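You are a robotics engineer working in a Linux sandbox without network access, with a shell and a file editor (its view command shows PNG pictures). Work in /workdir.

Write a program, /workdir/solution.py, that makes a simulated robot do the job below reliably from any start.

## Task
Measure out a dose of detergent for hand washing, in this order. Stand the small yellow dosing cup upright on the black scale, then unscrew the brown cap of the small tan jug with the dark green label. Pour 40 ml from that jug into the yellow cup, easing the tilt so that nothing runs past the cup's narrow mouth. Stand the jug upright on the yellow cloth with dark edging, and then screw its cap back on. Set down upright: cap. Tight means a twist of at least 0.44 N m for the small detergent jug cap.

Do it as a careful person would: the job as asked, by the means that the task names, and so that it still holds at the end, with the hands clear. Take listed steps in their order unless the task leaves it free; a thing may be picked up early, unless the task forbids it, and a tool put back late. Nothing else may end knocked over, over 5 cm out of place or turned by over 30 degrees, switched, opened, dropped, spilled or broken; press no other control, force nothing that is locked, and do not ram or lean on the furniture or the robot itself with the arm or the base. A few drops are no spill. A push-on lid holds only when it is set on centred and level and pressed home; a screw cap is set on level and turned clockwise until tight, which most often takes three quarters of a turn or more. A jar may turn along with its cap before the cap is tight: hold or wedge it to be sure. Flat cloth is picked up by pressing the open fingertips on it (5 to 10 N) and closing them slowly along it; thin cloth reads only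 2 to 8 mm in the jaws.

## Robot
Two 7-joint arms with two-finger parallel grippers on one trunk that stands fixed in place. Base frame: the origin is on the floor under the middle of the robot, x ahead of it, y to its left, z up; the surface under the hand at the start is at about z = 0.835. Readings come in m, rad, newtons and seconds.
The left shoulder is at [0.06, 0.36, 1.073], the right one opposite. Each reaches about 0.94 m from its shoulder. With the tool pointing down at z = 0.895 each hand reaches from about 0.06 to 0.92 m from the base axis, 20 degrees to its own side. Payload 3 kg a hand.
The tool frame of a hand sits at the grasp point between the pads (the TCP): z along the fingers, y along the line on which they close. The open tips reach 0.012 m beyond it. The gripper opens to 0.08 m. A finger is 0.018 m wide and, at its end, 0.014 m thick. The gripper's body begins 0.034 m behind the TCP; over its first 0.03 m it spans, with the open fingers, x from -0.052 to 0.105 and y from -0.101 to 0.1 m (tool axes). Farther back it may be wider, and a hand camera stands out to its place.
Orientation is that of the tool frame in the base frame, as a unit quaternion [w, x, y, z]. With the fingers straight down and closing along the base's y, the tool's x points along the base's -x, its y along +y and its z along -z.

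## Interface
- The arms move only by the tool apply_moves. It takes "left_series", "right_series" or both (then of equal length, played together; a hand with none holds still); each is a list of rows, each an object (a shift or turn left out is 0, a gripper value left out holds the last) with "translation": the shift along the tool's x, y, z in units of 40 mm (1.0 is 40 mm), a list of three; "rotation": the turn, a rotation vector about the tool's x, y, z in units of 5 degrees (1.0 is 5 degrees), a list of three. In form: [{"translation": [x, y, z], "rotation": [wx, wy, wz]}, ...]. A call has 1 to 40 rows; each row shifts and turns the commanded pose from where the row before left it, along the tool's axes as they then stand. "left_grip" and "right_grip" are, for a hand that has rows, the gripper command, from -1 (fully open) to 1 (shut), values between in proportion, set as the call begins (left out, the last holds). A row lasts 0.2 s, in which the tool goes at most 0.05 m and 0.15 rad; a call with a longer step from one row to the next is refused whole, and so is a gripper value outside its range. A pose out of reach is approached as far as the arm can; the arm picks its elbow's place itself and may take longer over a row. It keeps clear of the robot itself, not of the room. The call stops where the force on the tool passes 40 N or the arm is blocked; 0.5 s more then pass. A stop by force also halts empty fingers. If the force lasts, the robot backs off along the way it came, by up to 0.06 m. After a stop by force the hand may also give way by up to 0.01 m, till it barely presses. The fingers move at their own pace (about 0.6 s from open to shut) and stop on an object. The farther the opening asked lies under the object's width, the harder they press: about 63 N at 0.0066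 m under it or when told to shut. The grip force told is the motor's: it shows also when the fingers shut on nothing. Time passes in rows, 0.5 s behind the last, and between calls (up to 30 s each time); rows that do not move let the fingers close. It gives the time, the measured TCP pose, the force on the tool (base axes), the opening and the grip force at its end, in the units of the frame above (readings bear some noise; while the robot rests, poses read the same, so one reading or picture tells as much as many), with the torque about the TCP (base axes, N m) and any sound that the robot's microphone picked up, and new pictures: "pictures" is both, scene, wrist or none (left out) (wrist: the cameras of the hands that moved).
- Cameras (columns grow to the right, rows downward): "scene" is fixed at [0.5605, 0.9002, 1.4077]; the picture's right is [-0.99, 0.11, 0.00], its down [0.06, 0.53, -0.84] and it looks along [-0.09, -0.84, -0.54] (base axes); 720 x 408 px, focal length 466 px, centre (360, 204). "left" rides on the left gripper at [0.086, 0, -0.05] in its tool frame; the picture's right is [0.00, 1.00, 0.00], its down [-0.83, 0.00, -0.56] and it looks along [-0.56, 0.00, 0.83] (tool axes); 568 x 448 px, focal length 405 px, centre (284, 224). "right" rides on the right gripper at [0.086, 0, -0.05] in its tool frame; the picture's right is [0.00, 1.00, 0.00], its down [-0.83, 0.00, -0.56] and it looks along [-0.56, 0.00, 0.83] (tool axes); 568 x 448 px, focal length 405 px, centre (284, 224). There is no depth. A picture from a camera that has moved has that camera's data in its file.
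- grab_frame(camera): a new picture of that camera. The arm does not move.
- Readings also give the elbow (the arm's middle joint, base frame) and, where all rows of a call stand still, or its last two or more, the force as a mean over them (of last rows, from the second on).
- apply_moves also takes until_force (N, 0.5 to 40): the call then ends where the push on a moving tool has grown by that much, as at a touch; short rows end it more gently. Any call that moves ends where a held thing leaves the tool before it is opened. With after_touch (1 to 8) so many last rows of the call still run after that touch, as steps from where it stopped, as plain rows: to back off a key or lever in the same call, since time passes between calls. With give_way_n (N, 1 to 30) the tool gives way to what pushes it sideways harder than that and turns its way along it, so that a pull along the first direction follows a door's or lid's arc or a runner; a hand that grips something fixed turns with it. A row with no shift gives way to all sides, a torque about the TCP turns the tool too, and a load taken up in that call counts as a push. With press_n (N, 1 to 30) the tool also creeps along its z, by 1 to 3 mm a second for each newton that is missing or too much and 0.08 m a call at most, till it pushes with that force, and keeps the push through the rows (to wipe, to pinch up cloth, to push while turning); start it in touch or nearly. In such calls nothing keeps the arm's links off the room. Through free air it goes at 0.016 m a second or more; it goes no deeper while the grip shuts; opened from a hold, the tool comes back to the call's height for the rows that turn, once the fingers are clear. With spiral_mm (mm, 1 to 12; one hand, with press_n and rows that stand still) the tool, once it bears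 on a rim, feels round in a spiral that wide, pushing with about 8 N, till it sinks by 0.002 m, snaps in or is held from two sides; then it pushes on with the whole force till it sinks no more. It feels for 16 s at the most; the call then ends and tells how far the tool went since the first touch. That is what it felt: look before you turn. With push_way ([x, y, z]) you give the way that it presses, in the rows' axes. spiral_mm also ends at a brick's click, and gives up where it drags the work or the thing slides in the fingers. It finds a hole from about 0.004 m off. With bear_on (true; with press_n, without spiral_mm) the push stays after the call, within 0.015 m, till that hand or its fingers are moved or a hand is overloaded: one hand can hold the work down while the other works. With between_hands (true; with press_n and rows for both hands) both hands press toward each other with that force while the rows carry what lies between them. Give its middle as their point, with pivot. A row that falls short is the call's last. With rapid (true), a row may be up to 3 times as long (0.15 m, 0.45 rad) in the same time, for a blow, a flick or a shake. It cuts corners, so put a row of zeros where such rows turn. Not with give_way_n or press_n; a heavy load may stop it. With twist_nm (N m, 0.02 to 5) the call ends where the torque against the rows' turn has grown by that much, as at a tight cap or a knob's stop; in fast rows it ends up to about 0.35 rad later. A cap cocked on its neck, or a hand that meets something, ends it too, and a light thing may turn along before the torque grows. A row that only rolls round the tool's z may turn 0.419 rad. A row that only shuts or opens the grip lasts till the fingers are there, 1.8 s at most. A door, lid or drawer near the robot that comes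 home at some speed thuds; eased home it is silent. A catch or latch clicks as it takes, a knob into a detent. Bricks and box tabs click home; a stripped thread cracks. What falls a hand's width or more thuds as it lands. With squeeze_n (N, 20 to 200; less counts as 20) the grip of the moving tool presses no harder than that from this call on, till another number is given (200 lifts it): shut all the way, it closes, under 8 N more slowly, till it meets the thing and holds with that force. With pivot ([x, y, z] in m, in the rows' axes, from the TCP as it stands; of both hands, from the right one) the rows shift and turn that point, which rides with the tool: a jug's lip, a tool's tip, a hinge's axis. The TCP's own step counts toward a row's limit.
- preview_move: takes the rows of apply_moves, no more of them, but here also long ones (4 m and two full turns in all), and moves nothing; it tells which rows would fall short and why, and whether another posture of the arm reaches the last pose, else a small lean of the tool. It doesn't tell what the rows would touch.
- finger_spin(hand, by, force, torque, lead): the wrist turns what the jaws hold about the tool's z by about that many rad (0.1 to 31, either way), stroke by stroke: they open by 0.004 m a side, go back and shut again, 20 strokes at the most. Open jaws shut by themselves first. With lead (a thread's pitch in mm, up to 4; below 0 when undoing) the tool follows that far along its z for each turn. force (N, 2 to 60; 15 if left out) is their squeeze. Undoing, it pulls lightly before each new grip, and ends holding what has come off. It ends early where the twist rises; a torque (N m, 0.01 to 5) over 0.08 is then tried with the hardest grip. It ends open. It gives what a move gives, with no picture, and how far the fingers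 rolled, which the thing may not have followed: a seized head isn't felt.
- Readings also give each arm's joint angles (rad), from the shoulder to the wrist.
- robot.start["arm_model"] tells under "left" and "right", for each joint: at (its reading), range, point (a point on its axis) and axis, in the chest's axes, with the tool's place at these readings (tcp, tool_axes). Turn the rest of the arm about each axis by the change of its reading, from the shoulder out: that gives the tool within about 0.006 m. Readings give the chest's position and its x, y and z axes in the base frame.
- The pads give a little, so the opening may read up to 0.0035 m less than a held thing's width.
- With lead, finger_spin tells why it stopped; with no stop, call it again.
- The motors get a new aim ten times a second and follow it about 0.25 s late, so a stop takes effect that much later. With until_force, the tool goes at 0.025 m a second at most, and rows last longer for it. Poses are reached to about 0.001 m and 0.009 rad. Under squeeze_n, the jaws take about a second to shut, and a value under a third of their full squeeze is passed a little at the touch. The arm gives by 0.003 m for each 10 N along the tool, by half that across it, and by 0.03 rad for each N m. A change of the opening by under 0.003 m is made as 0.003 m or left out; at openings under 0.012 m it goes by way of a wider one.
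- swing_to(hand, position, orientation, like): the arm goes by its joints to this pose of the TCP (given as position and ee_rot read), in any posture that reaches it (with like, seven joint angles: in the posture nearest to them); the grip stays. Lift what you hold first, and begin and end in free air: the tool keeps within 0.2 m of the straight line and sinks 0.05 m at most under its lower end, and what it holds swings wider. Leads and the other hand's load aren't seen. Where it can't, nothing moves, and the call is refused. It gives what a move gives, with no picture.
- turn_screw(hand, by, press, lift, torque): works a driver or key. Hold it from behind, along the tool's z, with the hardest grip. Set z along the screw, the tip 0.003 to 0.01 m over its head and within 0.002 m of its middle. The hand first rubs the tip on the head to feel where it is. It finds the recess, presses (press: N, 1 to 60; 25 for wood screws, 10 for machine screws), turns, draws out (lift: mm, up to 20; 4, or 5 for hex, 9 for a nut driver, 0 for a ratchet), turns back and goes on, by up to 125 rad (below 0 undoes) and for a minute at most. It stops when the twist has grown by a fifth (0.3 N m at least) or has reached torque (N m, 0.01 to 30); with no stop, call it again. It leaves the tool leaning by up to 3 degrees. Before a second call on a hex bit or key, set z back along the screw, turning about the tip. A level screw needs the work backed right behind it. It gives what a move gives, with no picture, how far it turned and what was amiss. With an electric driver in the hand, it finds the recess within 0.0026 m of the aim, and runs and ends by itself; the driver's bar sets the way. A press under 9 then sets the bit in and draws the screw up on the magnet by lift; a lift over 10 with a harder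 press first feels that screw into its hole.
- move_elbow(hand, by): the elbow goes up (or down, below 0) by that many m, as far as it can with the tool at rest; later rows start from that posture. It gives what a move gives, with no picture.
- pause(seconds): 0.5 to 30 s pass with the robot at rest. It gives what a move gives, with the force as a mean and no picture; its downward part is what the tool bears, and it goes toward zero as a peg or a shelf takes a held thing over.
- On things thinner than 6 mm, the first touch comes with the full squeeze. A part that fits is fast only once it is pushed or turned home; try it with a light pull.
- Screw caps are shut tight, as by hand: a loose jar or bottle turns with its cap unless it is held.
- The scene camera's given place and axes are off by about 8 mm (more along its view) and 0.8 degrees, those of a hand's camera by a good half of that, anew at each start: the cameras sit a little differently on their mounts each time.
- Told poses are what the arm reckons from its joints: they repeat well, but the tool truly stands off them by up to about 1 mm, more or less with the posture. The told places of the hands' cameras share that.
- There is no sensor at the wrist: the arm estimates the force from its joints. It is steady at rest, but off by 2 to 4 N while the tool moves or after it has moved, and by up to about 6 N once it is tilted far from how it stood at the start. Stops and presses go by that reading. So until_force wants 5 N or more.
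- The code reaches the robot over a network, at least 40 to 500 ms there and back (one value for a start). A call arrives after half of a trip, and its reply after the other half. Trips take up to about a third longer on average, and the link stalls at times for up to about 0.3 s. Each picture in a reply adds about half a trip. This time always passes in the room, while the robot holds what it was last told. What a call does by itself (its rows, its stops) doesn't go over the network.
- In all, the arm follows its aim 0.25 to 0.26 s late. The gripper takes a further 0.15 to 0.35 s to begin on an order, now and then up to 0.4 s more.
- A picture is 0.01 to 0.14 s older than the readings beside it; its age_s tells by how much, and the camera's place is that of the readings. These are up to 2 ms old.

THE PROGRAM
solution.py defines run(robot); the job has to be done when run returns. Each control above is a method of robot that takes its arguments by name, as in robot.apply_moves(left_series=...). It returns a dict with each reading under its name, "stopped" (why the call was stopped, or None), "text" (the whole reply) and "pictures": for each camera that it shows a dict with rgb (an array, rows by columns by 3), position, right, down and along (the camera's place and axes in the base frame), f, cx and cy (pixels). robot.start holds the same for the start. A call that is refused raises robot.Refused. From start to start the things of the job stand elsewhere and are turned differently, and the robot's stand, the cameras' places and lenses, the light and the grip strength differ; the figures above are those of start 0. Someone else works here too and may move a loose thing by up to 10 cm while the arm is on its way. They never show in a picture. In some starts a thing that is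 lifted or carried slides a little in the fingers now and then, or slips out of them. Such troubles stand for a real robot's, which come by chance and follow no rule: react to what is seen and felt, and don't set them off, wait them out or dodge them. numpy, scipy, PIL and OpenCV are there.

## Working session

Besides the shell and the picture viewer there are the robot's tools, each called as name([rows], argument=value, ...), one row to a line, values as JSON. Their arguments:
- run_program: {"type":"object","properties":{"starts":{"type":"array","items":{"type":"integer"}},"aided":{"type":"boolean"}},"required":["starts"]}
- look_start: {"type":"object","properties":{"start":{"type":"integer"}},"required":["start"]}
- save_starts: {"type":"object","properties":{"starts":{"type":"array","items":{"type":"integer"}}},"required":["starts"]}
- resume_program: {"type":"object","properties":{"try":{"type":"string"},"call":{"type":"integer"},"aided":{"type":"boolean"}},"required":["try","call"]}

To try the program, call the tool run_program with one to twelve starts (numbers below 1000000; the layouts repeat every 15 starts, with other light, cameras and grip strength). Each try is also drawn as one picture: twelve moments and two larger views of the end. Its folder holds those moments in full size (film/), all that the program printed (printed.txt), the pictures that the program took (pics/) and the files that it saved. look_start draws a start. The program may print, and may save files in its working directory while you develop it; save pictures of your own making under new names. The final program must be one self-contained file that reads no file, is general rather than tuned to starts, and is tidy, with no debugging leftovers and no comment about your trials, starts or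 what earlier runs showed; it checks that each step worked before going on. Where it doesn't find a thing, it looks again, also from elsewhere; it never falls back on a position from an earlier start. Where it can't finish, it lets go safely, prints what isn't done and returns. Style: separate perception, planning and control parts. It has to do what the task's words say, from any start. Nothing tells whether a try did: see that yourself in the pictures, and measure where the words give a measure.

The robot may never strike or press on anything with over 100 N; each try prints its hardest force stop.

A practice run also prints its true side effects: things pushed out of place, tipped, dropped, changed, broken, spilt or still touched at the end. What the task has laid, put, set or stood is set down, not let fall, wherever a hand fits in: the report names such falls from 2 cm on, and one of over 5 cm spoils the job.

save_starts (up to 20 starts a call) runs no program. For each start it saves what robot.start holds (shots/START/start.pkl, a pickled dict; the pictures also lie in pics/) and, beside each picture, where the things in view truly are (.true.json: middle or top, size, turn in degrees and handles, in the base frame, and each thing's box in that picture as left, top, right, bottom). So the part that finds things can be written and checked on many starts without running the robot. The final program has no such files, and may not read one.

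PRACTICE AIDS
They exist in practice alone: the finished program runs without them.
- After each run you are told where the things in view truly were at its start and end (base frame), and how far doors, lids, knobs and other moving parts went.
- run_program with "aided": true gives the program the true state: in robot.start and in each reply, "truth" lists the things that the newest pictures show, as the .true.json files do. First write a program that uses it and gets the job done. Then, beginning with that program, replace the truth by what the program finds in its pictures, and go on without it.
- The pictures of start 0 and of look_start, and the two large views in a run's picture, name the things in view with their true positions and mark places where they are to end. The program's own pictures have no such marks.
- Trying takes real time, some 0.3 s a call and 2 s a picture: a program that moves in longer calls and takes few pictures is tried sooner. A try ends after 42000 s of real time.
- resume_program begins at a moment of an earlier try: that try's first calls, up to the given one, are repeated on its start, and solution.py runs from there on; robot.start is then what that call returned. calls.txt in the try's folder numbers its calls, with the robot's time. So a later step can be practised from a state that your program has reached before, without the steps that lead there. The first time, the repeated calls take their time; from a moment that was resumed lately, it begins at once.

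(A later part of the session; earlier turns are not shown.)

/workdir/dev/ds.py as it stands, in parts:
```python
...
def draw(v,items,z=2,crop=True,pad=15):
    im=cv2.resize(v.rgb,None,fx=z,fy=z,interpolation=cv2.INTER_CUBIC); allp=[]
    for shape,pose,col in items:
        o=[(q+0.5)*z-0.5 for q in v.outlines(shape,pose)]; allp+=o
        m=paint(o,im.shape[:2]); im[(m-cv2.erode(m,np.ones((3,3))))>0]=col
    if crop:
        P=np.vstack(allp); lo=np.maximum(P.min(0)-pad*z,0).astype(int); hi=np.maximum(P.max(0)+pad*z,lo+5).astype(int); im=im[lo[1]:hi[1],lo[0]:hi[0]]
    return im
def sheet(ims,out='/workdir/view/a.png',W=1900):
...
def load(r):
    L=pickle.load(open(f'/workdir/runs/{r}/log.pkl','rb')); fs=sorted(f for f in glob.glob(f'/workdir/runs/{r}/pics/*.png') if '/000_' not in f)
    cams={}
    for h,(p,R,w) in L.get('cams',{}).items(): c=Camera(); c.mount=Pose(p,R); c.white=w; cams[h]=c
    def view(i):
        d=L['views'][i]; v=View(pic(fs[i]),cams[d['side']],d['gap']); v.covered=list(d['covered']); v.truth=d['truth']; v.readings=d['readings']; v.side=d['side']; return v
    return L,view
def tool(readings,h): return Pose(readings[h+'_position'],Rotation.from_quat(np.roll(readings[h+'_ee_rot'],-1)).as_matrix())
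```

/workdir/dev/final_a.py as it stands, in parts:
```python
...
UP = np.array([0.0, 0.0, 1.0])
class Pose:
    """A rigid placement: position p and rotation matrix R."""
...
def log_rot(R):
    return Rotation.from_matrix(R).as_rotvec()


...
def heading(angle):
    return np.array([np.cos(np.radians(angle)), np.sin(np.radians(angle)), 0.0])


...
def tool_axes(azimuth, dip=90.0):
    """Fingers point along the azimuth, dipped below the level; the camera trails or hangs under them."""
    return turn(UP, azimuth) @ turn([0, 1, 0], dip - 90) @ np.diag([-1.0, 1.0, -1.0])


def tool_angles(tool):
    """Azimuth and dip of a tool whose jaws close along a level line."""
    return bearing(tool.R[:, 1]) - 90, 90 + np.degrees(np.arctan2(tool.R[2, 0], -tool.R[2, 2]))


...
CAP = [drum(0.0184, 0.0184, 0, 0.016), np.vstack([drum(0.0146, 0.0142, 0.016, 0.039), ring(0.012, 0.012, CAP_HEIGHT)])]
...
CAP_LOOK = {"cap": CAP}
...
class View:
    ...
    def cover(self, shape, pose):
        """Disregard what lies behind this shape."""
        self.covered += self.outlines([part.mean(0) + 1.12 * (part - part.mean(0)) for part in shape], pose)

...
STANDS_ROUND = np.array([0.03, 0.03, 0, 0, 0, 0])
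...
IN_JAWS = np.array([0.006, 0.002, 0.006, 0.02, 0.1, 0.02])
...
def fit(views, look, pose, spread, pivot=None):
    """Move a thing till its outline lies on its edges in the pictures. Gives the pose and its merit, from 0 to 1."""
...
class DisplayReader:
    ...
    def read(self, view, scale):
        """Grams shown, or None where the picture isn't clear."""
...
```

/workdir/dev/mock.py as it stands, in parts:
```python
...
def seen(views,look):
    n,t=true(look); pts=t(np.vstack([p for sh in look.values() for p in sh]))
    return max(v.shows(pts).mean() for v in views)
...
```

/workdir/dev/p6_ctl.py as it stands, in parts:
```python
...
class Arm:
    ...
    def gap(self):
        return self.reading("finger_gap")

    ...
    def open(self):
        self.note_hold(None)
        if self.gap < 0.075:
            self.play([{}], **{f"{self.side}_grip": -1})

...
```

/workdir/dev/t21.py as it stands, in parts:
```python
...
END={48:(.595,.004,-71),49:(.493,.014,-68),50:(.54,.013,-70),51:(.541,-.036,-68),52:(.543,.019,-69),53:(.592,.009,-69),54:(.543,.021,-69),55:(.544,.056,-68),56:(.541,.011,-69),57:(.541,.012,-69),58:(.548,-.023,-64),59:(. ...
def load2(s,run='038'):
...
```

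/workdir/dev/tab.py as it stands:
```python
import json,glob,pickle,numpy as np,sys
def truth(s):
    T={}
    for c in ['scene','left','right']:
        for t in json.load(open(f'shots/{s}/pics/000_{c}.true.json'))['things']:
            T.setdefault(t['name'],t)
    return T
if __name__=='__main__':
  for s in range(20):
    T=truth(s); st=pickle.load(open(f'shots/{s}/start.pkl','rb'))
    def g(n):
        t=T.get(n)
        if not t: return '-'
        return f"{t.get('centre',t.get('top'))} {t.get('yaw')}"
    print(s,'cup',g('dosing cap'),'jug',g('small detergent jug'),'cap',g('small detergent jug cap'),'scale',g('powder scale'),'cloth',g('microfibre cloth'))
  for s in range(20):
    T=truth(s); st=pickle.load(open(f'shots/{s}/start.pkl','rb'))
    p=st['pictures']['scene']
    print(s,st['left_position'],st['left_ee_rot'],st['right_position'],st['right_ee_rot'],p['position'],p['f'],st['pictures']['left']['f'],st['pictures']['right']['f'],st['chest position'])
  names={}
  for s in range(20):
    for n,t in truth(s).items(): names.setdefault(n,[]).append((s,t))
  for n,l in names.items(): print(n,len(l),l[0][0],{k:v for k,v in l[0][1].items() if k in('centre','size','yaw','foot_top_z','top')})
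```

View /workdir/view/a.png

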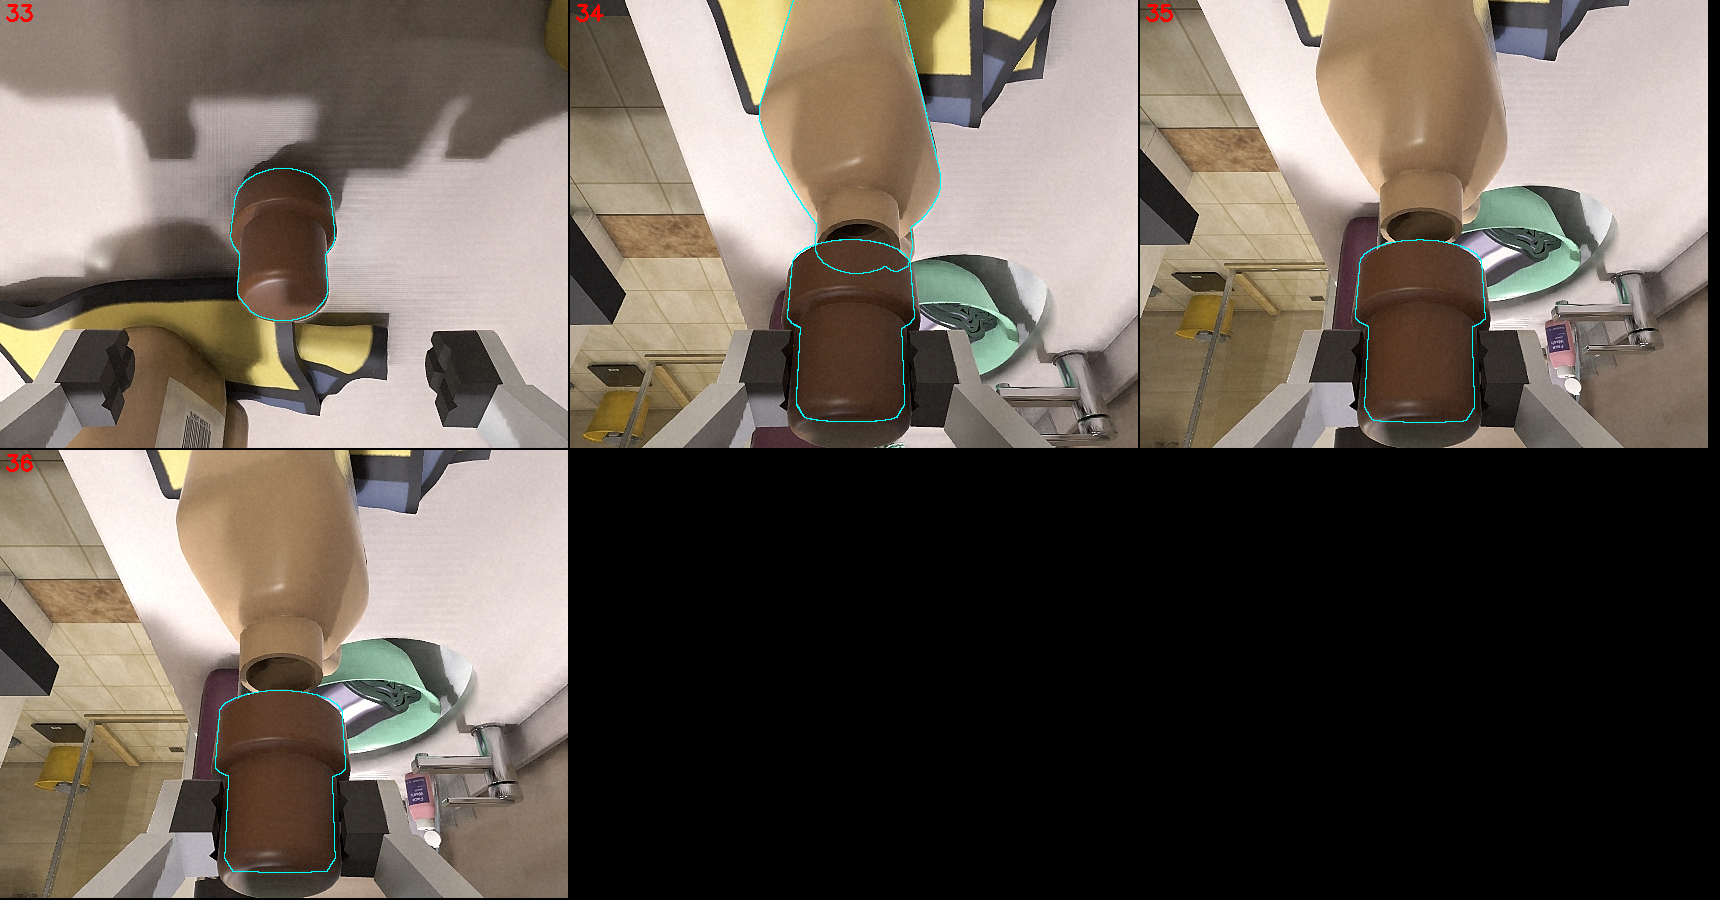

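```bash
cd /workdir; cat dev/ds.py; cat dev/t21.py; cat dev/t22.py; ls runs | sed 's/_start.*//' | uniq -c | tail -22; ls runs/*/log.pkl | sed 's/_start.*//' | uniq -c
```

```text
import sys,glob,pickle,json,time,os
sys.path.insert(0,'/workdir/dev')
for f in sorted(glob.glob('/workdir/dev/p[0-9]_*.py')): exec(compile(open(f).read(),f,'exec'))
from tab import truth as _truth
def pic(f):
    c=json.load(open(f[:-4]+'.json')); c['rgb']=cv2.imread(f)[...,::-1].copy(); return c
def survey(s,run='011'):
    out={}
    for h in('left','right'):
        cam=Camera(); vs=[View(pic(f),cam,0.08) for f in sorted(glob.glob(f'/workdir/runs/{run}_start{s}/pics/*_{h}.png'))]
        cf=f'/tmp/cal_{run}_{s}_{h}.pkl'
        if os.path.exists(cf): p,R,cam.white=pickle.load(open(cf,'rb')); cam.mount=Pose(p,R)
        else: cam.calibrate(vs); pickle.dump((cam.mount.p,cam.mount.R,cam.white),open(cf,'wb'))
        out[h]=vs
    return out
def poses(T):
    o={}
    if 'dosing cap' in T: o['cup']=standing(T['dosing cap']['centre'],T['dosing cap']['foot_top_z'][0])
    if 'small detergent jug' in T:
        j=T['small detergent jug']; o['jug']=standing(np.array(j['centre'])-0.018*heading(j['yaw']),j['foot_top_z'][0],j['yaw'])
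    if 'small detergent jug cap' in T: c=T['small detergent jug cap']; o['cap']=standing(c['centre'],c['foot_top_z'][0])
    if 'powder scale' in T: o['scale']=standing(T['powder scale']['centre'],COUNTER_Z,T['powder scale']['yaw']+90)@Pose([-0.085,0,0])
    if 'microfibre cloth' in T: o['cloth']=standing(T['microfibre cloth']['centre'],COUNTER_Z)
    return o
def start_poses(s):
    os.chdir('/workdir'); return poses(_truth(s%15))
def draw(v,items,z=2,crop=True,pad=15):
    im=cv2.resize(v.rgb,None,fx=z,fy=z,interpolation=cv2.INTER_CUBIC); allp=[]
    for shape,pose,col in items:
        o=[(q+0.5)*z-0.5 for q in v.outlines(shape,pose)]; allp+=o
        m=paint(o,im.shape[:2]); im[(m-cv2.erode(m,np.ones((3,3))))>0]=col
    if crop:
        P=np.vstack(allp); lo=np.maximum(P.min(0)-pad*z,0).astype(int); hi=np.maximum(P.max(0)+pad*z,lo+5).astype(int); im=im[lo[1]:hi[1],lo[0]:hi[0]]
    return im
def sheet(ims,out='/workdir/view/a.png',W=1900):
    rows=[];cur=[];w=0
    for i in ims:
        if i.size==0: continue
        if i.ndim==2: i=np.dstack([i]*3)
        if w+i.shape[1]>W and cur: rows.append(cur);cur=[];w=0
        cur.append(i[:,:W]);w+=i.shape[1]+2
    rows.append(cur); M=np.zeros((sum(max(i.shape[0] for i in r)+2 for r in rows),W,3),np.uint8);y=0
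    for r in rows:
        x=0
        for i in r: M[y:y+i.shape[0],x:x+i.shape[1]]=i;x+=i.shape[1]+2
        y+=max(i.shape[0] for i in r)+2
    cv2.imwrite(out,M[...,::-1])

def err(a,b,yaw=False):
    if a is None: return '   none   '
    d=(a.p-b.p)*1e3
    return '(%.1f %.1f%s)'%(d[0],d[1],' %.1fd'%wrap(a.yaw-b.yaw) if yaw else '')

def load(r):
    L=pickle.load(open(f'/workdir/runs/{r}/log.pkl','rb')); fs=sorted(f for f in glob.glob(f'/workdir/runs/{r}/pics/*.png') if '/000_' not in f)
    cams={}
    for h,(p,R,w) in L.get('cams',{}).items(): c=Camera(); c.mount=Pose(p,R); c.white=w; cams[h]=c
    def view(i):
        d=L['views'][i]; v=View(pic(fs[i]),cams[d['side']],d['gap']); v.covered=list(d['covered']); v.truth=d['truth']; v.readings=d['readings']; v.side=d['side']; return v
    return L,view
def tool(readings,h): return Pose(readings[h+'_position'],Rotation.from_quat(np.roll(readings[h+'_ee_rot'],-1)).as_matrix())
# seating offsets in runs without a log
exec(open('/workdir/dev/ds.py').read())
END={48:(.595,.004,-71),49:(.493,.014,-68),50:(.54,.013,-70),51:(.541,-.036,-68),52:(.543,.019,-69),53:(.592,.009,-69),54:(.543,.021,-69),55:(.544,.056,-68),56:(.541,.011,-69),57:(.541,.012,-69),58:(.548,-.023,-64),59:(.541,.059,-69)}
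def load2(s,run='038'):
    fs=sorted(f for f in glob.glob(f'/workdir/runs/{run}_start{s}/pics/*.png') if '/000_' not in f); cams={}
    for h,n in(('left',5),('right',4)):
        cam=cams[h]=Camera(); cf=f'/tmp/cal_{run}_{s}_{h}.pkl'
        if os.path.exists(cf): p,R,cam.white=pickle.load(open(cf,'rb')); cam.mount=Pose(p,R)
        else: cam.calibrate([View(pic(f),cam,0.08) for f in fs if f.endswith(h+'.png')][:n]); pickle.dump((cam.mount.p,cam.mount.R,cam.white),open(cf,'wb'))
    calls=[l.split() for l in open(f'/workdir/runs/{run}_start{s}/calls.txt')]; grabs=[i for i,c in enumerate(calls) if c[3]=='grab_frame']
    side=lambda i:'left' if fs[i].endswith('left.png') else 'right'
    view=lambda i,gap=0.08:View(pic(fs[i]),cams[side(i)],gap)
    def tl(i):
        c=json.load(open(fs[i][:-4]+'.json')); R=Rotation.from_matrix(np.column_stack([c['right'],c['down'],c['along']])).as_matrix(); return Pose(c['position'],R)@CAMERA_ON_TOOL.inv()
    return fs,cams,calls,grabs,side,view,tl
if __name__=='__main__':
  for s in map(int,sys.argv[1:]):
    fs,cams,calls,grabs,side,view,tl=load2(s); e=END[s]; neck=np.array(e[:2])-0.018*heading(e[2])[:2]+[-.0008,.0012]
    m=cams['left'].mount; print('==',s,'neck end',neck.round(4),'mount',(m.p*1e3).round(1),np.degrees(log_rot(m.R)).round(2))
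    for i in range(30,len(fs)):
        t=tl(i)
        if side(i)=='left' and 1.06<t.p[2]<1.075 and np.linalg.norm(t.p[:2]-neck)<0.03 and abs(tool_angles(t)[1]-90)<8:
            nxt=grabs[i+1] if i+1<len(grabs) else len(calls); dts=np.diff([float(c[1]) for c in calls[grabs[i]:nxt]]).round(1)
            v=view(i,0.0295); cap0=t@Pose(0.032*UP,tool_axes(0)); cap,mc=fit([v],CAP_LOOK,cap0,STANDS_ROUND); cap2,m2=fit([v],CAP_LOOK,cap0,IN_JAWS,t)
            v.cover(CAP,cap0); j0=standing(t.p[:2]+[.0015,-.002],0.848,-70)@Pose(R=turn(heading(115),1)); jug,mj=fit([v],OPEN_JUG_LOOK,j0,STANDS_LEANING)
            az=tool_angles(t)[0]; loc=lambda p:(turn(UP,-az)[:2,:2]@(np.array(p[:2])-t.p[:2])*1e3).round(1)
            print(' ',os.path.basename(fs[i])[:3],'az',round(az),'tcp',t.p.round(4),'cap',loc(cap.p),'cap2',loc(cap2.p),round((cap2.p[2]-cap0.p[2])*1e3,1),'jug',loc(jug(NECK_TOP*UP)),round(jug.p[2],4),'END',loc(neck),'n',len(dts),' '.join(map(str,dts[:24])))
# look_at_neck fits by the left, with the neck ring drawn
import sys; A=sys.argv[1:]; sys.argv=sys.argv[:1]
exec(open('/workdir/dev/t21.py').read().replace("if __name__=='__main__'","if 0"))
ims=[]
for s in map(int,A):
    fs,cams,calls,grabs,side,view,tl=load2(s); e=END[s]; neck=np.array(e[:2])-0.018*heading(e[2])[:2]+[-.0008,.0012]
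    ids=[i for i in range(40,len(fs)-1) if side(i)=='left' and abs(tool_angles(tl(i))[0]-25)<2 and abs(tool_angles(tl(i+1))[0]+35)<2 and np.linalg.norm(tl(i).p[:2]-neck)<0.04]
    i=ids[0]; vs=[view(i),view(i+1)]; j0=standing(tl(i).p,0.85,-70)
    j,m=fit(vs,OPEN_JUG_LOOK,j0,STANDS_LEANING); print(s,'both',j(NECK_TOP*UP).round(4),'lean',(j.R[:2,2]*57.3).round(1),round(m,2),'END',neck.round(4))
    for v in vs:
        j1,m=fit([v],OPEN_JUG_LOOK,j,STANDS_LEANING); print('    one',((j1(NECK_TOP*UP)-j(NECK_TOP*UP))*1e3).round(1),(j1.R[:2,2]*57.3).round(1),round(m,2))
        z=4; im=cv2.resize(v.rgb,None,fx=z,fy=z,interpolation=cv2.INTER_CUBIC); P=(v.project(j(ring(NECK_RADIUS,NECK_RADIUS,NECK_TOP,n=24)))+.5)*z-.5
        for p in P: cv2.circle(im,tuple(p.round().astype(int)),2,(0,255,255),-1)
        c=P.mean(0).astype(int); im=im[c[1]-170:c[1]+170,c[0]-170:c[0]+170].copy(); cv2.putText(im,str(s),(5,20),0,0.7,(255,0,0),2); ims.append(im)
sheet(ims,W=1372)
      1 018
      2 019
      1 020
      2 021
      6 022
      1 023
      1 024
      1 025
      1 026
      4 027
      1 028
      1 029
      1 030
      8 031
     12 032
      2 033
      2 034
      1 035
      3 036
      1 037
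     12 038
      2 039
      1 runs/003
      1 runs/004
      1 runs/005
      1 runs/006
      1 runs/007
      1 runs/008
      1 runs/010
      6 runs/011
      6 runs/012
      4 runs/013
      6 runs/014
      2 runs/019
      2 runs/021
      6 runs/022
      4 runs/027
      8 runs/031
     12 runs/032
      2 runs/033
      3 runs/036
      1 runs/037
      2 runs/039
```

```bash
cd /workdir; cat > dev/t23.py <<'E'
# held cap in logged runs: true place in the tool vs fits
exec(open('/workdir/dev/ds.py').read())
for r in sys.argv[1:]:
    try: L,view=load(r)
    except Exception as x: print(r,x); continue
    for e in L['events']:
        if e[0]=='confirm' and e[1] in('CAP_LOOK','CUP_LOOK') and len(e[3])>2 and e[3][2] is not None:
            i=e[2][-1]
            if i>=len(L['views']): continue
            d=L['views'][i]; t=tool(d['readings'],d['side']); P0=Pose(*e[3][0]); P=e[4] and Pose(*e[4])
            key,mid=('small detergent jug cap',.021) if 'CAP' in e[1] else ('dosing cap',.0285)
            T=d['truth'].get(key); loc=lambda p:(t.R.T@(np.array(p)-P0(mid*UP))*1e3).round(1)
            print(r,i,d['side'][0],e[1][:3],d['step'][-2:],'true',T and (loc(T['centre']).tolist(),T['tilt'],round(P0.lean)),'fit',P and (loc(P(mid*UP)).tolist(),round(P.gap(P0)[1],1)))
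E
python3 dev/t23.py $(ls -d runs/0{19,21,22,27,31,32,33,36,37}_* | xargs -n1 basename) 2>&1 | cut -c1-190 | head -90
```

```text
021_start10 150 r CAP ['look_at_neck', 'look_from'] true ([-0.4, 0.7, -0.1], 1, 1) fit ([0.3, 0.4, -0.2], np.float64(2.0))
021_start10 151 r CAP ['look_at_neck', 'look_from'] true ([-0.2, -0.2, 0.2], 0, 2) fit ([-0.1, -0.1, -0.2], np.float64(0.3))
021_start10 152 r CAP ['look_at_neck', 'look_from'] true ([-0.5, -0.0, 0.1], 1, 2) fit ([-0.2, 0.5, 0.2], np.float64(1.0))
021_start10 153 r CAP ['look_at_neck', 'look_from'] true ([-0.2, 0.0, 0.2], 1, 2) fit ([-0.1, -0.2, -0.2], np.float64(0.5))
021_start4 94 r CAP ['look_at_neck', 'look_from'] true ([0.6, -0.4, -0.3], 0, 0) fit ([3.4, -1.2, -4.1], np.float64(2.0))
021_start4 95 r CAP ['look_at_neck', 'look_from'] true ([-3.6, 0.2, 3.3], 0, 2) fit ([-0.9, -0.5, 0.9], np.float64(1.0))
021_start4 96 r CAP ['look_at_neck', 'look_from'] true ([-2.3, 0.6, 2.5], 1, 2) fit ([0.7, 0.4, -0.7], np.float64(0.9))
021_start4 97 r CAP ['look_at_neck', 'look_from'] true ([-3.3, 0.8, 3.8], 1, 2) fit ([-0.6, -0.5, 1.1], np.float64(0.9))
022_start20 101 r CAP ['look_at_neck', 'look_from'] true None fit ([1.4, 0.5, -2.2], np.float64(2.0))
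022_start20 102 r CAP ['look_at_neck', 'look_from'] true None fit ([-0.3, 0.3, -1.2], np.float64(1.3))
022_start20 103 r CAP ['search', 'look_from'] true None fit ([0.7, 0.6, -1.6], np.float64(0.4))
022_start20 104 r CAP ['search', 'look_from'] true None fit ([1.4, 0.0, -2.5], np.float64(1.1))
022_start20 105 r CAP ['search', 'look_from'] true None fit ([0.4, -0.0, -2.7], np.float64(0.2))
022_start20 106 r CAP ['look_at_neck', 'look_from'] true None fit ([0.9, 0.4, -2.5], np.float64(1.2))
022_start20 107 r CAP ['look_at_neck', 'look_from'] true None fit ([0.3, -0.1, -2.0], np.float64(0.4))
022_start20 108 r CAP ['search', 'look_from'] true None fit ([0.7, 0.7, -1.5], np.float64(0.9))
022_start20 109 r CAP ['search', 'look_from'] true None fit ([0.7, 0.0, -3.5], np.float64(1.2))
022_start20 110 r CAP ['search', 'look_from'] true None fit ([0.2, 0.2, -3.3], np.float64(0.1))
022_start20 111 r CAP ['look_at_neck', 'look_from'] true None fit ([0.7, 0.5, -2.1], np.float64(1.5))
022_start20 112 r CAP ['look_at_neck', 'look_from'] true None fit ([0.0, -0.1, -1.9], np.float64(0.1))
022_start20 113 r CAP ['search', 'look_from'] true None fit ([0.5, 1.2, -1.4], np.float64(1.2))
022_start20 114 r CAP ['search', 'look_from'] true None fit ([0.6, 0.2, -2.4], np.float64(1.2))
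022_start20 115 r CAP ['search', 'look_from'] true None fit ([0.3, 0.5, -2.7], np.float64(0.2))
022_start20 116 r CAP ['look_at_neck', 'look_from'] true None fit ([0.7, 0.5, -2.1], np.float64(1.3))
022_start20 117 r CAP ['look_at_neck', 'look_from'] true None fit ([0.0, -0.1, -1.7], np.float64(0.1))
022_start20 118 r CAP ['search', 'look_from'] true None fit ([1.1, 0.9, -1.5], np.float64(1.0))
022_start20 119 r CAP ['search', 'look_from'] true None fit ([0.7, 0.3, -2.5], np.float64(1.2))
022_start20 120 r CAP ['search', 'look_from'] true None fit ([0.1, 0.2, -2.7], np.float64(0.5))
022_start20 121 r CAP ['look_at_neck', 'look_from'] true None fit ([0.7, 0.4, -2.2], np.float64(1.3))
022_start20 122 r CAP ['look_at_neck', 'look_from'] true None fit ([-0.2, 0.1, -1.8], np.float64(0.3))
022_start21 100 r CAP ['look_at_neck', 'look_from'] true None fit ([0.1, -0.5, -0.2], np.float64(1.2))
022_start21 101 r CAP ['look_at_neck', 'look_from'] true None fit ([-0.3, -0.6, -0.3], np.float64(1.0))
022_start21 102 r CAP ['search', 'look_from'] true None fit ([0.0, 0.1, 0.0], np.float64(0.4))
022_start21 103 r CAP ['search', 'look_from'] true None fit ([-0.3, -0.3, -0.3], np.float64(1.3))
022_start21 104 r CAP ['search', 'look_from'] true None fit ([-1.0, -0.5, 0.0], np.float64(2.2))
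022_start21 105 r CAP ['look_at_neck', 'look_from'] true None fit ([-0.1, -0.6, 0.1], np.float64(2.0))
022_start21 106 r CAP ['look_at_neck', 'look_from'] true None fit ([-0.2, -0.6, -0.0], np.float64(1.4))
022_start21 107 r CAP ['search', 'look_from'] true None fit ([0.2, -0.2, -0.2], np.float64(1.1))
022_start21 108 r CAP ['search', 'look_from'] true None fit ([-0.2, -0.5, 0.3], np.float64(1.3))
022_start21 109 r CAP ['search', 'look_from'] true None fit ([-1.1, -0.7, 0.1], np.float64(2.8))
022_start21 110 r CAP ['look_at_neck', 'look_from'] true None fit ([0.2, -0.2, -0.5], np.float64(1.6))
022_start21 111 r CAP ['look_at_neck', 'look_from'] true None fit ([-0.2, -0.6, -0.0], np.float64(1.5))
022_start21 112 r CAP ['look_at_neck', 'look_from'] true None fit ([0.5, -0.1, 0.0], np.float64(2.0))
022_start21 113 r CAP ['look_at_neck', 'look_from'] true None fit ([-0.2, -0.6, -0.1], np.float64(1.8))
022_start22 92 r CAP ['look_at_neck', 'look_from'] true None fit ([0.7, -1.1, -1.5], np.float64(2.2))
022_start22 93 r CAP ['look_at_neck', 'look_from'] true None fit ([0.8, 0.1, -0.9], np.float64(1.2))
022_start22 94 r CAP ['look_at_neck', 'look_from'] true None fit ([1.1, -0.9, -1.3], np.float64(2.5))
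022_start22 95 r CAP ['look_at_neck', 'look_from'] true None fit ([0.6, -0.1, -1.1], np.float64(1.1))
022_start23 90 r CAP ['look_at_neck', 'look_from'] true None fit ([0.2, -0.1, -0.8], np.float64(3.1))
022_start23 91 r CAP ['look_at_neck', 'look_from'] true None fit ([-0.5, -0.5, -0.7], np.float64(1.1))
022_start23 92 r CAP ['look_at_neck', 'look_from'] true None fit ([-0.1, -0.1, -0.9], np.float64(3.3))
022_start23 93 r CAP ['look_at_neck', 'look_from'] true None fit ([-0.3, -0.3, -0.5], np.float64(1.2))
027_start20 113 r CAP ['look_at_neck', 'look_from'] true ([0.1, 0.5, -0.7], 0, 0) fit ([1.7, -0.0, -2.4], np.float64(2.0))
027_start20 114 r CAP ['look_at_neck', 'look_from'] true ([0.3, 0.8, 0.1], 1, 0) fit ([1.3, -0.4, -1.9], np.float64(1.1))
027_start20 115 r CAP ['look_at_neck', 'look_from'] true ([0.2, -0.5, -0.5], 1, 1) fit ([1.7, -0.3, -2.0], np.float64(2.2))
027_start20 116 r CAP ['look_at_neck', 'look_from'] true ([0.4, -0.3, -0.1], 0, 0) fit ([1.2, -0.5, -2.0], np.float64(0.9))
027_start21 119 r CAP ['look_at_neck', 'look_from'] true ([-0.4, -0.4, -0.2], 1, 0) fit ([-0.3, 0.5, -0.2], np.float64(2.9))
027_start21 120 r CAP ['look_at_neck', 'look_from'] true ([-0.0, -0.0, -0.7], 0, 0) fit ([-0.1, 0.1, -0.4], np.float64(0.8))
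027_start21 121 r CAP ['look_at_neck', 'look_from'] true ([-0.4, -0.5, -0.6], 1, 0) fit ([0.0, 0.6, -0.2], np.float64(2.8))
027_start21 122 r CAP ['look_at_neck', 'look_from'] true ([0.3, -0.1, -0.4], 1, 1) fit ([0.1, -0.2, -0.3], np.float64(0.8))
027_start22 105 r CAP ['look_at_neck', 'look_from'] true ([2.0, 0.2, 0.1], 0, 0) fit ([0.1, -1.1, -0.8], np.float64(2.4))
027_start22 106 r CAP ['look_at_neck', 'look_from'] true ([2.4, 0.2, -0.3], 0, 0) fit ([0.4, -0.3, -0.9], np.float64(1.0))
027_start22 107 r CAP ['look_at_neck', 'look_from'] true ([1.4, -0.0, 0.1], 1, 0) fit ([0.4, -1.0, -0.9], np.float64(1.6))
027_start22 108 r CAP ['look_at_neck', 'look_from'] true ([2.2, 0.3, -0.8], 0, 0) fit ([0.2, -0.1, -1.4], np.float64(0.8))
027_start23 115 r CAP ['look_at_neck', 'look_from'] true ([-0.9, 0.0, 0.0], 0, 1) fit ([0.4, 0.4, -0.8], np.float64(2.0))
027_start23 116 r CAP ['look_at_neck', 'look_from'] true ([-0.4, 0.7, -0.7], 0, 0) fit ([0.4, 0.4, -1.4], np.float64(0.6))
027_start23 117 r CAP ['look_at_neck', 'look_from'] true ([0.1, -0.1, -0.4], 1, 1) fit ([0.7, 0.5, -1.3], np.float64(2.2))
027_start23 118 r CAP ['look_at_neck', 'look_from'] true ([-0.9, 0.8, -0.3], 0, 1) fit ([0.5, 0.3, -1.5], np.float64(0.5))
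031_start26 99 r CAP ['look_at_neck', 'look_from'] true None fit ([1.4, 0.6, -1.7], np.float64(1.4))
031_start26 100 r CAP ['look_at_neck', 'look_from'] true None fit ([2.2, 0.7, -2.1], np.float64(0.8))
031_start26 101 r CAP ['look_at_neck', 'look_from'] true None fit ([1.5, 0.7, -2.3], np.float64(1.1))
031_start26 102 r CAP ['look_at_neck', 'look_from'] true None fit ([2.1, 0.9, -2.2], np.float64(0.9))
031_start28 92 r CAP ['look_at_neck', 'look_from'] true None fit ([1.9, -0.2, -2.9], np.float64(1.8))
031_start28 93 r CAP ['look_at_neck', 'look_from'] true None fit ([1.5, 0.8, -2.8], np.float64(1.4))
031_start28 94 r CAP ['look_at_neck', 'look_from'] true None fit ([1.7, -0.1, -3.1], np.float64(1.9))
031_start28 95 r CAP ['look_at_neck', 'look_from'] true None fit ([1.4, 0.5, -2.4], np.float64(1.5))
031_start30 97 r CAP ['look_at_neck', 'look_from'] true None fit ([1.9, -1.1, -2.4], np.float64(2.0))
031_start30 98 r CAP ['look_at_neck', 'look_from'] true None fit ([1.3, -0.9, -1.6], np.float64(0.5))
031_start30 99 r CAP ['look_at_neck', 'look_from'] true None fit ([1.8, -1.4, -1.9], np.float64(2.0))
031_start30 100 r CAP ['look_at_neck', 'look_from'] true None fit ([1.0, -0.7, -1.8], np.float64(0.6))
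031_start31 94 r CAP ['look_at_neck', 'look_from'] true None fit ([1.8, -1.6, -1.5], np.float64(1.3))
031_start31 95 r CAP ['look_at_neck', 'look_from'] true None fit ([0.7, -1.3, -1.2], np.float64(0.6))
031_start31 96 r CAP ['search', 'look_from'] true None fit ([2.1, -1.3, -2.4], np.float64(1.2))
031_start31 97 r CAP ['search', 'look_from'] true None fit ([1.7, -1.4, -2.2], np.float64(0.7))
031_start31 98 r CAP ['search', 'look_from'] true None fit ([1.4, -1.1, -2.7], np.float64(0.8))
031_start31 99 r CAP ['look_at_neck', 'look_from'] true None fit ([1.5, -1.4, -1.8], np.float64(1.0))
031_start31 100 r CAP ['look_at_neck', 'look_from'] true None fit ([1.5, -1.2, -2.2], np.float64(0.6))
031_start31 101 r CAP ['search', 'look_from'] true None fit ([2.1, -1.2, -2.4], np.float64(0.9))
031_start31 102 r CAP ['search', 'look_from'] true None fit ([1.5, -1.4, -3.2], np.float64(0.5))
031_start31 103 r CAP ['search', 'look_from'] true None fit ([1.1, -1.5, -2.3], np.float64(0.7))
```

```bash
cd /workdir; cat > dev/t24.py <<'E'
# held cap pictures (038 + logged), expected outline drawn
import sys; A=sys.argv[1:]; sys.argv=sys.argv[:1]
exec(open('/workdir/dev/t21.py').read().replace("if __name__=='__main__'","if 0"))
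def held_sets():
    out=[]
    for s in range(48,60):
        fs,cams,calls,grabs,side,view,tl=load2(s); e=END[s]; neck=np.array(e[:2])-0.018*heading(e[2])[:2]
        for i in range(30,len(fs)):
            t=tl(i)
            if side(i)=='left' and 1.06<t.p[2]<1.075 and np.linalg.norm(t.p[:2]-neck)<0.03 and abs(tool_angles(t)[1]-90)<18:
                out.append((f'{s}_{i}',view(i,0.0295),t))
    for r in ('036_start45','036_start46','036_start47','039_start55','039_start48'):
        L,view=load(r); k=0
        for e in L['events']:
            if e[0]=='confirm' and e[1]=='CAP_LOOK' and len(e[3])>2 and e[3][2] is not None and k<3:
                i=e[2][-1]; v=view(i); v.covered=[]; out.append((f'{r[-2:]}L{i}',v,tool(v.readings,v.side))); k+=1
    return out
if __name__=='__main__' and A:
    ims=[]; seen=set()
    for name,v,t in held_sets():
        if name[:3] in seen: continue
        seen.add(name[:3]); cap0=t@Pose(0.032*UP,tool_axes(0))
        im=draw(v,[(CAP,cap0,(0,255,255))],z=2,pad=22).copy(); cv2.putText(im,name,(5,20),0,0.7,(255,0,0),2); ims.append(im)
    sheet(ims,W=2100)
E
python3 dev/t24.py 1
```

```text
(no output)
```

View /workdir/view/a.png

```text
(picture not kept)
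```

```bash
cd /workdir; cat > dev/t25.py <<'E'
import sys; sys.argv=sys.argv[:1]
exec(open('/workdir/dev/t24.py').read())
for name,v,t in held_sets():
    cap0=t@Pose(0.032*UP,tool_axes(0)); out=[]
    def rep(P,m): return '%s %5.1f m%.2f'%((t.R.T@(P.p-cap0.p)*1e3).round(1),np.degrees(t.R.T@log_rot(P.R@cap0.R.T))[1],m)
    v.covered=[]; out.append(rep(*fit([v],CAP_LOOK,cap0,IN_JAWS,t)))
    v.cover(CAP[1:],cap0); out.append(rep(*fit([v],CAP_LOOK,cap0,IN_JAWS,t))); out.append(rep(*fit([v],CAP_LOOK,cap0,STANDS_ROUND)))
    print(name,np.round(tool_angles(t)),' | '.join('%-34s'%o for o in out))
E
python3 dev/t25.py; grep -n "" runs/038_start53/printed.txt
```

```text
48_110 [-105.   90.] [ 1.2  0.5 -0.7]  -1.2 m0.77       | [ 1.4  0.5 -1. ]  -1.1 m0.86       | [1.  0.5 0. ]   0.0 m0.89         
48_121 [-15.  89.] [ 0.5  0.4 -0. ]  -0.3 m0.89       | [ 0.6  0.4 -0.5]  -1.5 m0.86       | [ 0.5  0.4 -0. ]   0.0 m0.86      
48_132 [-15.  89.] [ 0.3  0.4 -0.8]  -1.0 m0.78       | [ 0.8  0.4 -1.6]  -0.4 m0.89       | [-0.1  0.3  0. ]  -0.0 m0.92      
48_143 [-15.  89.] [-0.1  0.4  0. ]  -0.8 m0.85       | [-0.1  0.4 -0.2]  -1.4 m0.87       | [-0.1  0.4  0. ]  -0.0 m0.86      
48_154 [-15.  89.] [-0.1  0.3  0.7]   0.3 m0.88       | [ 0.2  0.3 -0.2]  -0.4 m0.88       | [ 0.2  0.3 -0. ]  -0.0 m0.85      
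49_96 [15. 89.] [ 1.6  0.5 -2. ]  -0.5 m0.90       | [ 1.6  0.5 -2. ]  -0.5 m0.90       | [ 0.4  0.4 -0. ]  -0.0 m0.93      
50_94 [15. 90.] [-0.   0.4 -1.6]  -0.9 m0.90       | [-0.   0.4 -1.6]  -0.9 m0.92       | [-0.9  0.3  0. ]  -0.0 m0.95      
51_94 [15. 89.] [ 1.5 -0.1 -1.9]  -0.0 m0.93       | [ 1.5 -0.1 -1.9]  -0.0 m0.91       | [ 0.1 -0.1  0. ]  -0.0 m0.96      
52_121 [-45.  89.] [ 1.3  0.1 -0.2]  -0.8 m0.90       | [ 1.3  0.1 -0.2]  -0.8 m0.86       | [ 1.2  0.2 -0. ]  -0.0 m0.86      
53_106 [ 15. 101.] [-5.2 -0.   0.2]  -6.2 m0.98       | [-5.2 -0.   0.2]  -6.2 m0.98       | [-3.4 -0.  -0.7]   0.0 m0.85      
53_117 [-45.  89.] [ 0.9 -0.1 -0.8]   0.3 m0.87       | [ 1.  -0.1 -0.9]   0.2 m0.83       | [ 0.3 -0.  -0. ]   0.0 m0.84      
54_103 [-105.   89.] [0.1 0.  0.5]   0.0 m0.89          | [0.2 0.  0.3]   0.0 m0.87          | [ 0.4 -0.  -0. ]   0.0 m0.87      
54_153 [-45.  89.] [-0.2 -0.  -0.3]   0.2 m0.96       | [-0.2 -0.  -0.3]   0.2 m0.91       | [-0.5 -0.   0. ]   0.0 m0.91      
55_99 [-105.   90.] [-0.2  0.4  0.8]   0.2 m0.81       | [-0.   0.3  0.7]   0.6 m0.75       | [0.3 0.4 0. ]   0.0 m0.78         
55_110 [-15.  89.] [-1.   0.3  0.6]  -1.8 m0.95       | [-1.   0.3  0.7]  -1.8 m0.91       | [-0.3  0.3  0. ]   0.0 m0.90      
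55_121 [-15.  89.] [-1.1  0.5  0.9]  -2.2 m0.93       | [-1.3  0.5  1.2]  -2.4 m0.89       | [-0.1  0.4  0. ]   0.0 m0.89      
55_132 [-15.  89.] [-1.4  0.3  0.8]  -2.5 m0.92       | [-1.6  0.3  1.1]  -2.6 m0.89       | [-0.5  0.3  0. ]  -0.0 m0.86      
56_109 [-45.  89.] [-0.3 -0.5 -0.3]   0.1 m0.90       | [-0.3 -0.5 -0.3]   0.1 m0.86       | [-0.6 -0.4  0. ]   0.0 m0.88      
57_94 [15. 90.] [-0.9  0.  -0.8]  -0.9 m0.89       | [-0.9  0.  -0.8]  -0.9 m0.87       | [-1.3  0.1 -0. ]   0.0 m0.85      
58_102 [15. 86.] [ 1.8  0.2 -1.1]  -2.9 m0.98       | [ 1.8  0.2 -1.1]  -2.9 m0.96       | [ 1.6  0.2 -0.1]  -0.0 m0.97      
58_140 [-60.  89.] [2.4 0.1 0. ]  -0.7 m0.89          | [2.4 0.1 0. ]  -0.7 m0.87          | [ 2.6  0.2 -0.1]  -0.0 m0.87      
59_99 [-105.   90.] [ 2.3  0.3 -0.9]   0.3 m0.82       | [ 2.4  0.3 -1.2]   0.3 m0.87       | [ 1.7  0.2 -0. ]  -0.0 m0.92      
59_110 [-45.  89.] [ 0.6  0.5 -0.2]  -1.4 m0.81       | [0.1 0.4 0.4]  -2.5 m0.89          | [ 0.7  0.5 -0. ]   0.0 m0.80      
45L96 [15. 90.] [ 0.2 -0.6 -0.8]   0.2 m0.80       | [ 0.5 -0.7 -1.3]   0.2 m0.87       | [-0.4 -0.6  0. ]   0.0 m0.87      
46L94 [15. 89.] [ 1.2  0.4 -0.8]  -0.7 m0.87       | [ 1.2  0.4 -0.8]  -0.7 m0.90       | [ 0.8  0.4 -0. ]   0.0 m0.90      
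46L95 [15. 89.] [ 1.   0.8 -0.4]  -1.6 m0.89       | [ 1.   0.8 -0.4]  -1.6 m0.92       | [ 1.   0.8 -0. ]   0.0 m0.90      
46L96 [15. 90.] [ 1.   1.1 -0.3]  -2.5 m0.81       | [ 0.9  1.1 -0.2]  -2.6 m0.83       | [ 1.2  1.2 -0. ]   0.0 m0.83      
47L102 [15. 90.] [ 0.8  0.  -1.8]  -0.7 m0.91       | [ 0.8  0.  -1.8]  -0.7 m0.89       | [-0.3  0.   0. ]   0.0 m0.90      
47L103 [15. 90.] [ 2.4 -0.6 -2.4]   1.1 m0.93       | [ 2.4 -0.6 -2.4]   1.1 m0.91       | [ 0.4 -0.5  0. ]   0.0 m0.94      
55L29 [-120.   89.] [-0.4 -0.4  0.7]  -0.7 m0.77       | [-0.5 -0.4  0.9]  -0.7 m0.88       | [ 0.2 -0.4 -0. ]   0.0 m0.84      
55L30 [-120.   89.] [-0.3 -0.2  0.6]  -1.3 m0.75       | [-0.9 -0.2  1.9]  -2.0 m0.82       | [ 0.3 -0.1 -0. ]   0.0 m0.75      
55L31 [-120.   89.] [-1.  -1.   0.7]  -1.3 m0.76       | [-1.  -1.   0.7]  -1.5 m0.79       | [-0.4 -1.   0. ]   0.0 m0.79      
48L34 [-90.  78.] [ 4.  -0.3  2.7]  -3.4 m0.46       | [ 6.7 -0.6 -4.2]   6.9 m0.92       | [ 3.5 -0.9 -0.8]   0.0 m0.60      
48L35 [-90.  65.] [ 2.7 -0.7  5. ]  16.4 m0.57       | [ 6.8 -0.9 -3.7]   9.0 m0.97       | [ 3.6 -1.1 -1.7]   0.0 m0.66      
48L36 [-90.  65.] [-0.7 -0.1  5. ]  -3.5 m0.38       | [ 6.7 -0.9 -3.7]   9.1 m0.96       | [ 3.4 -1.1 -1.6]   0.0 m0.65      
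1:Trouble: the cap doesn't go onto the neck
2:The scale shows 45 g more than with the empty cup: 42.9 ml.
3:The job is done.
```

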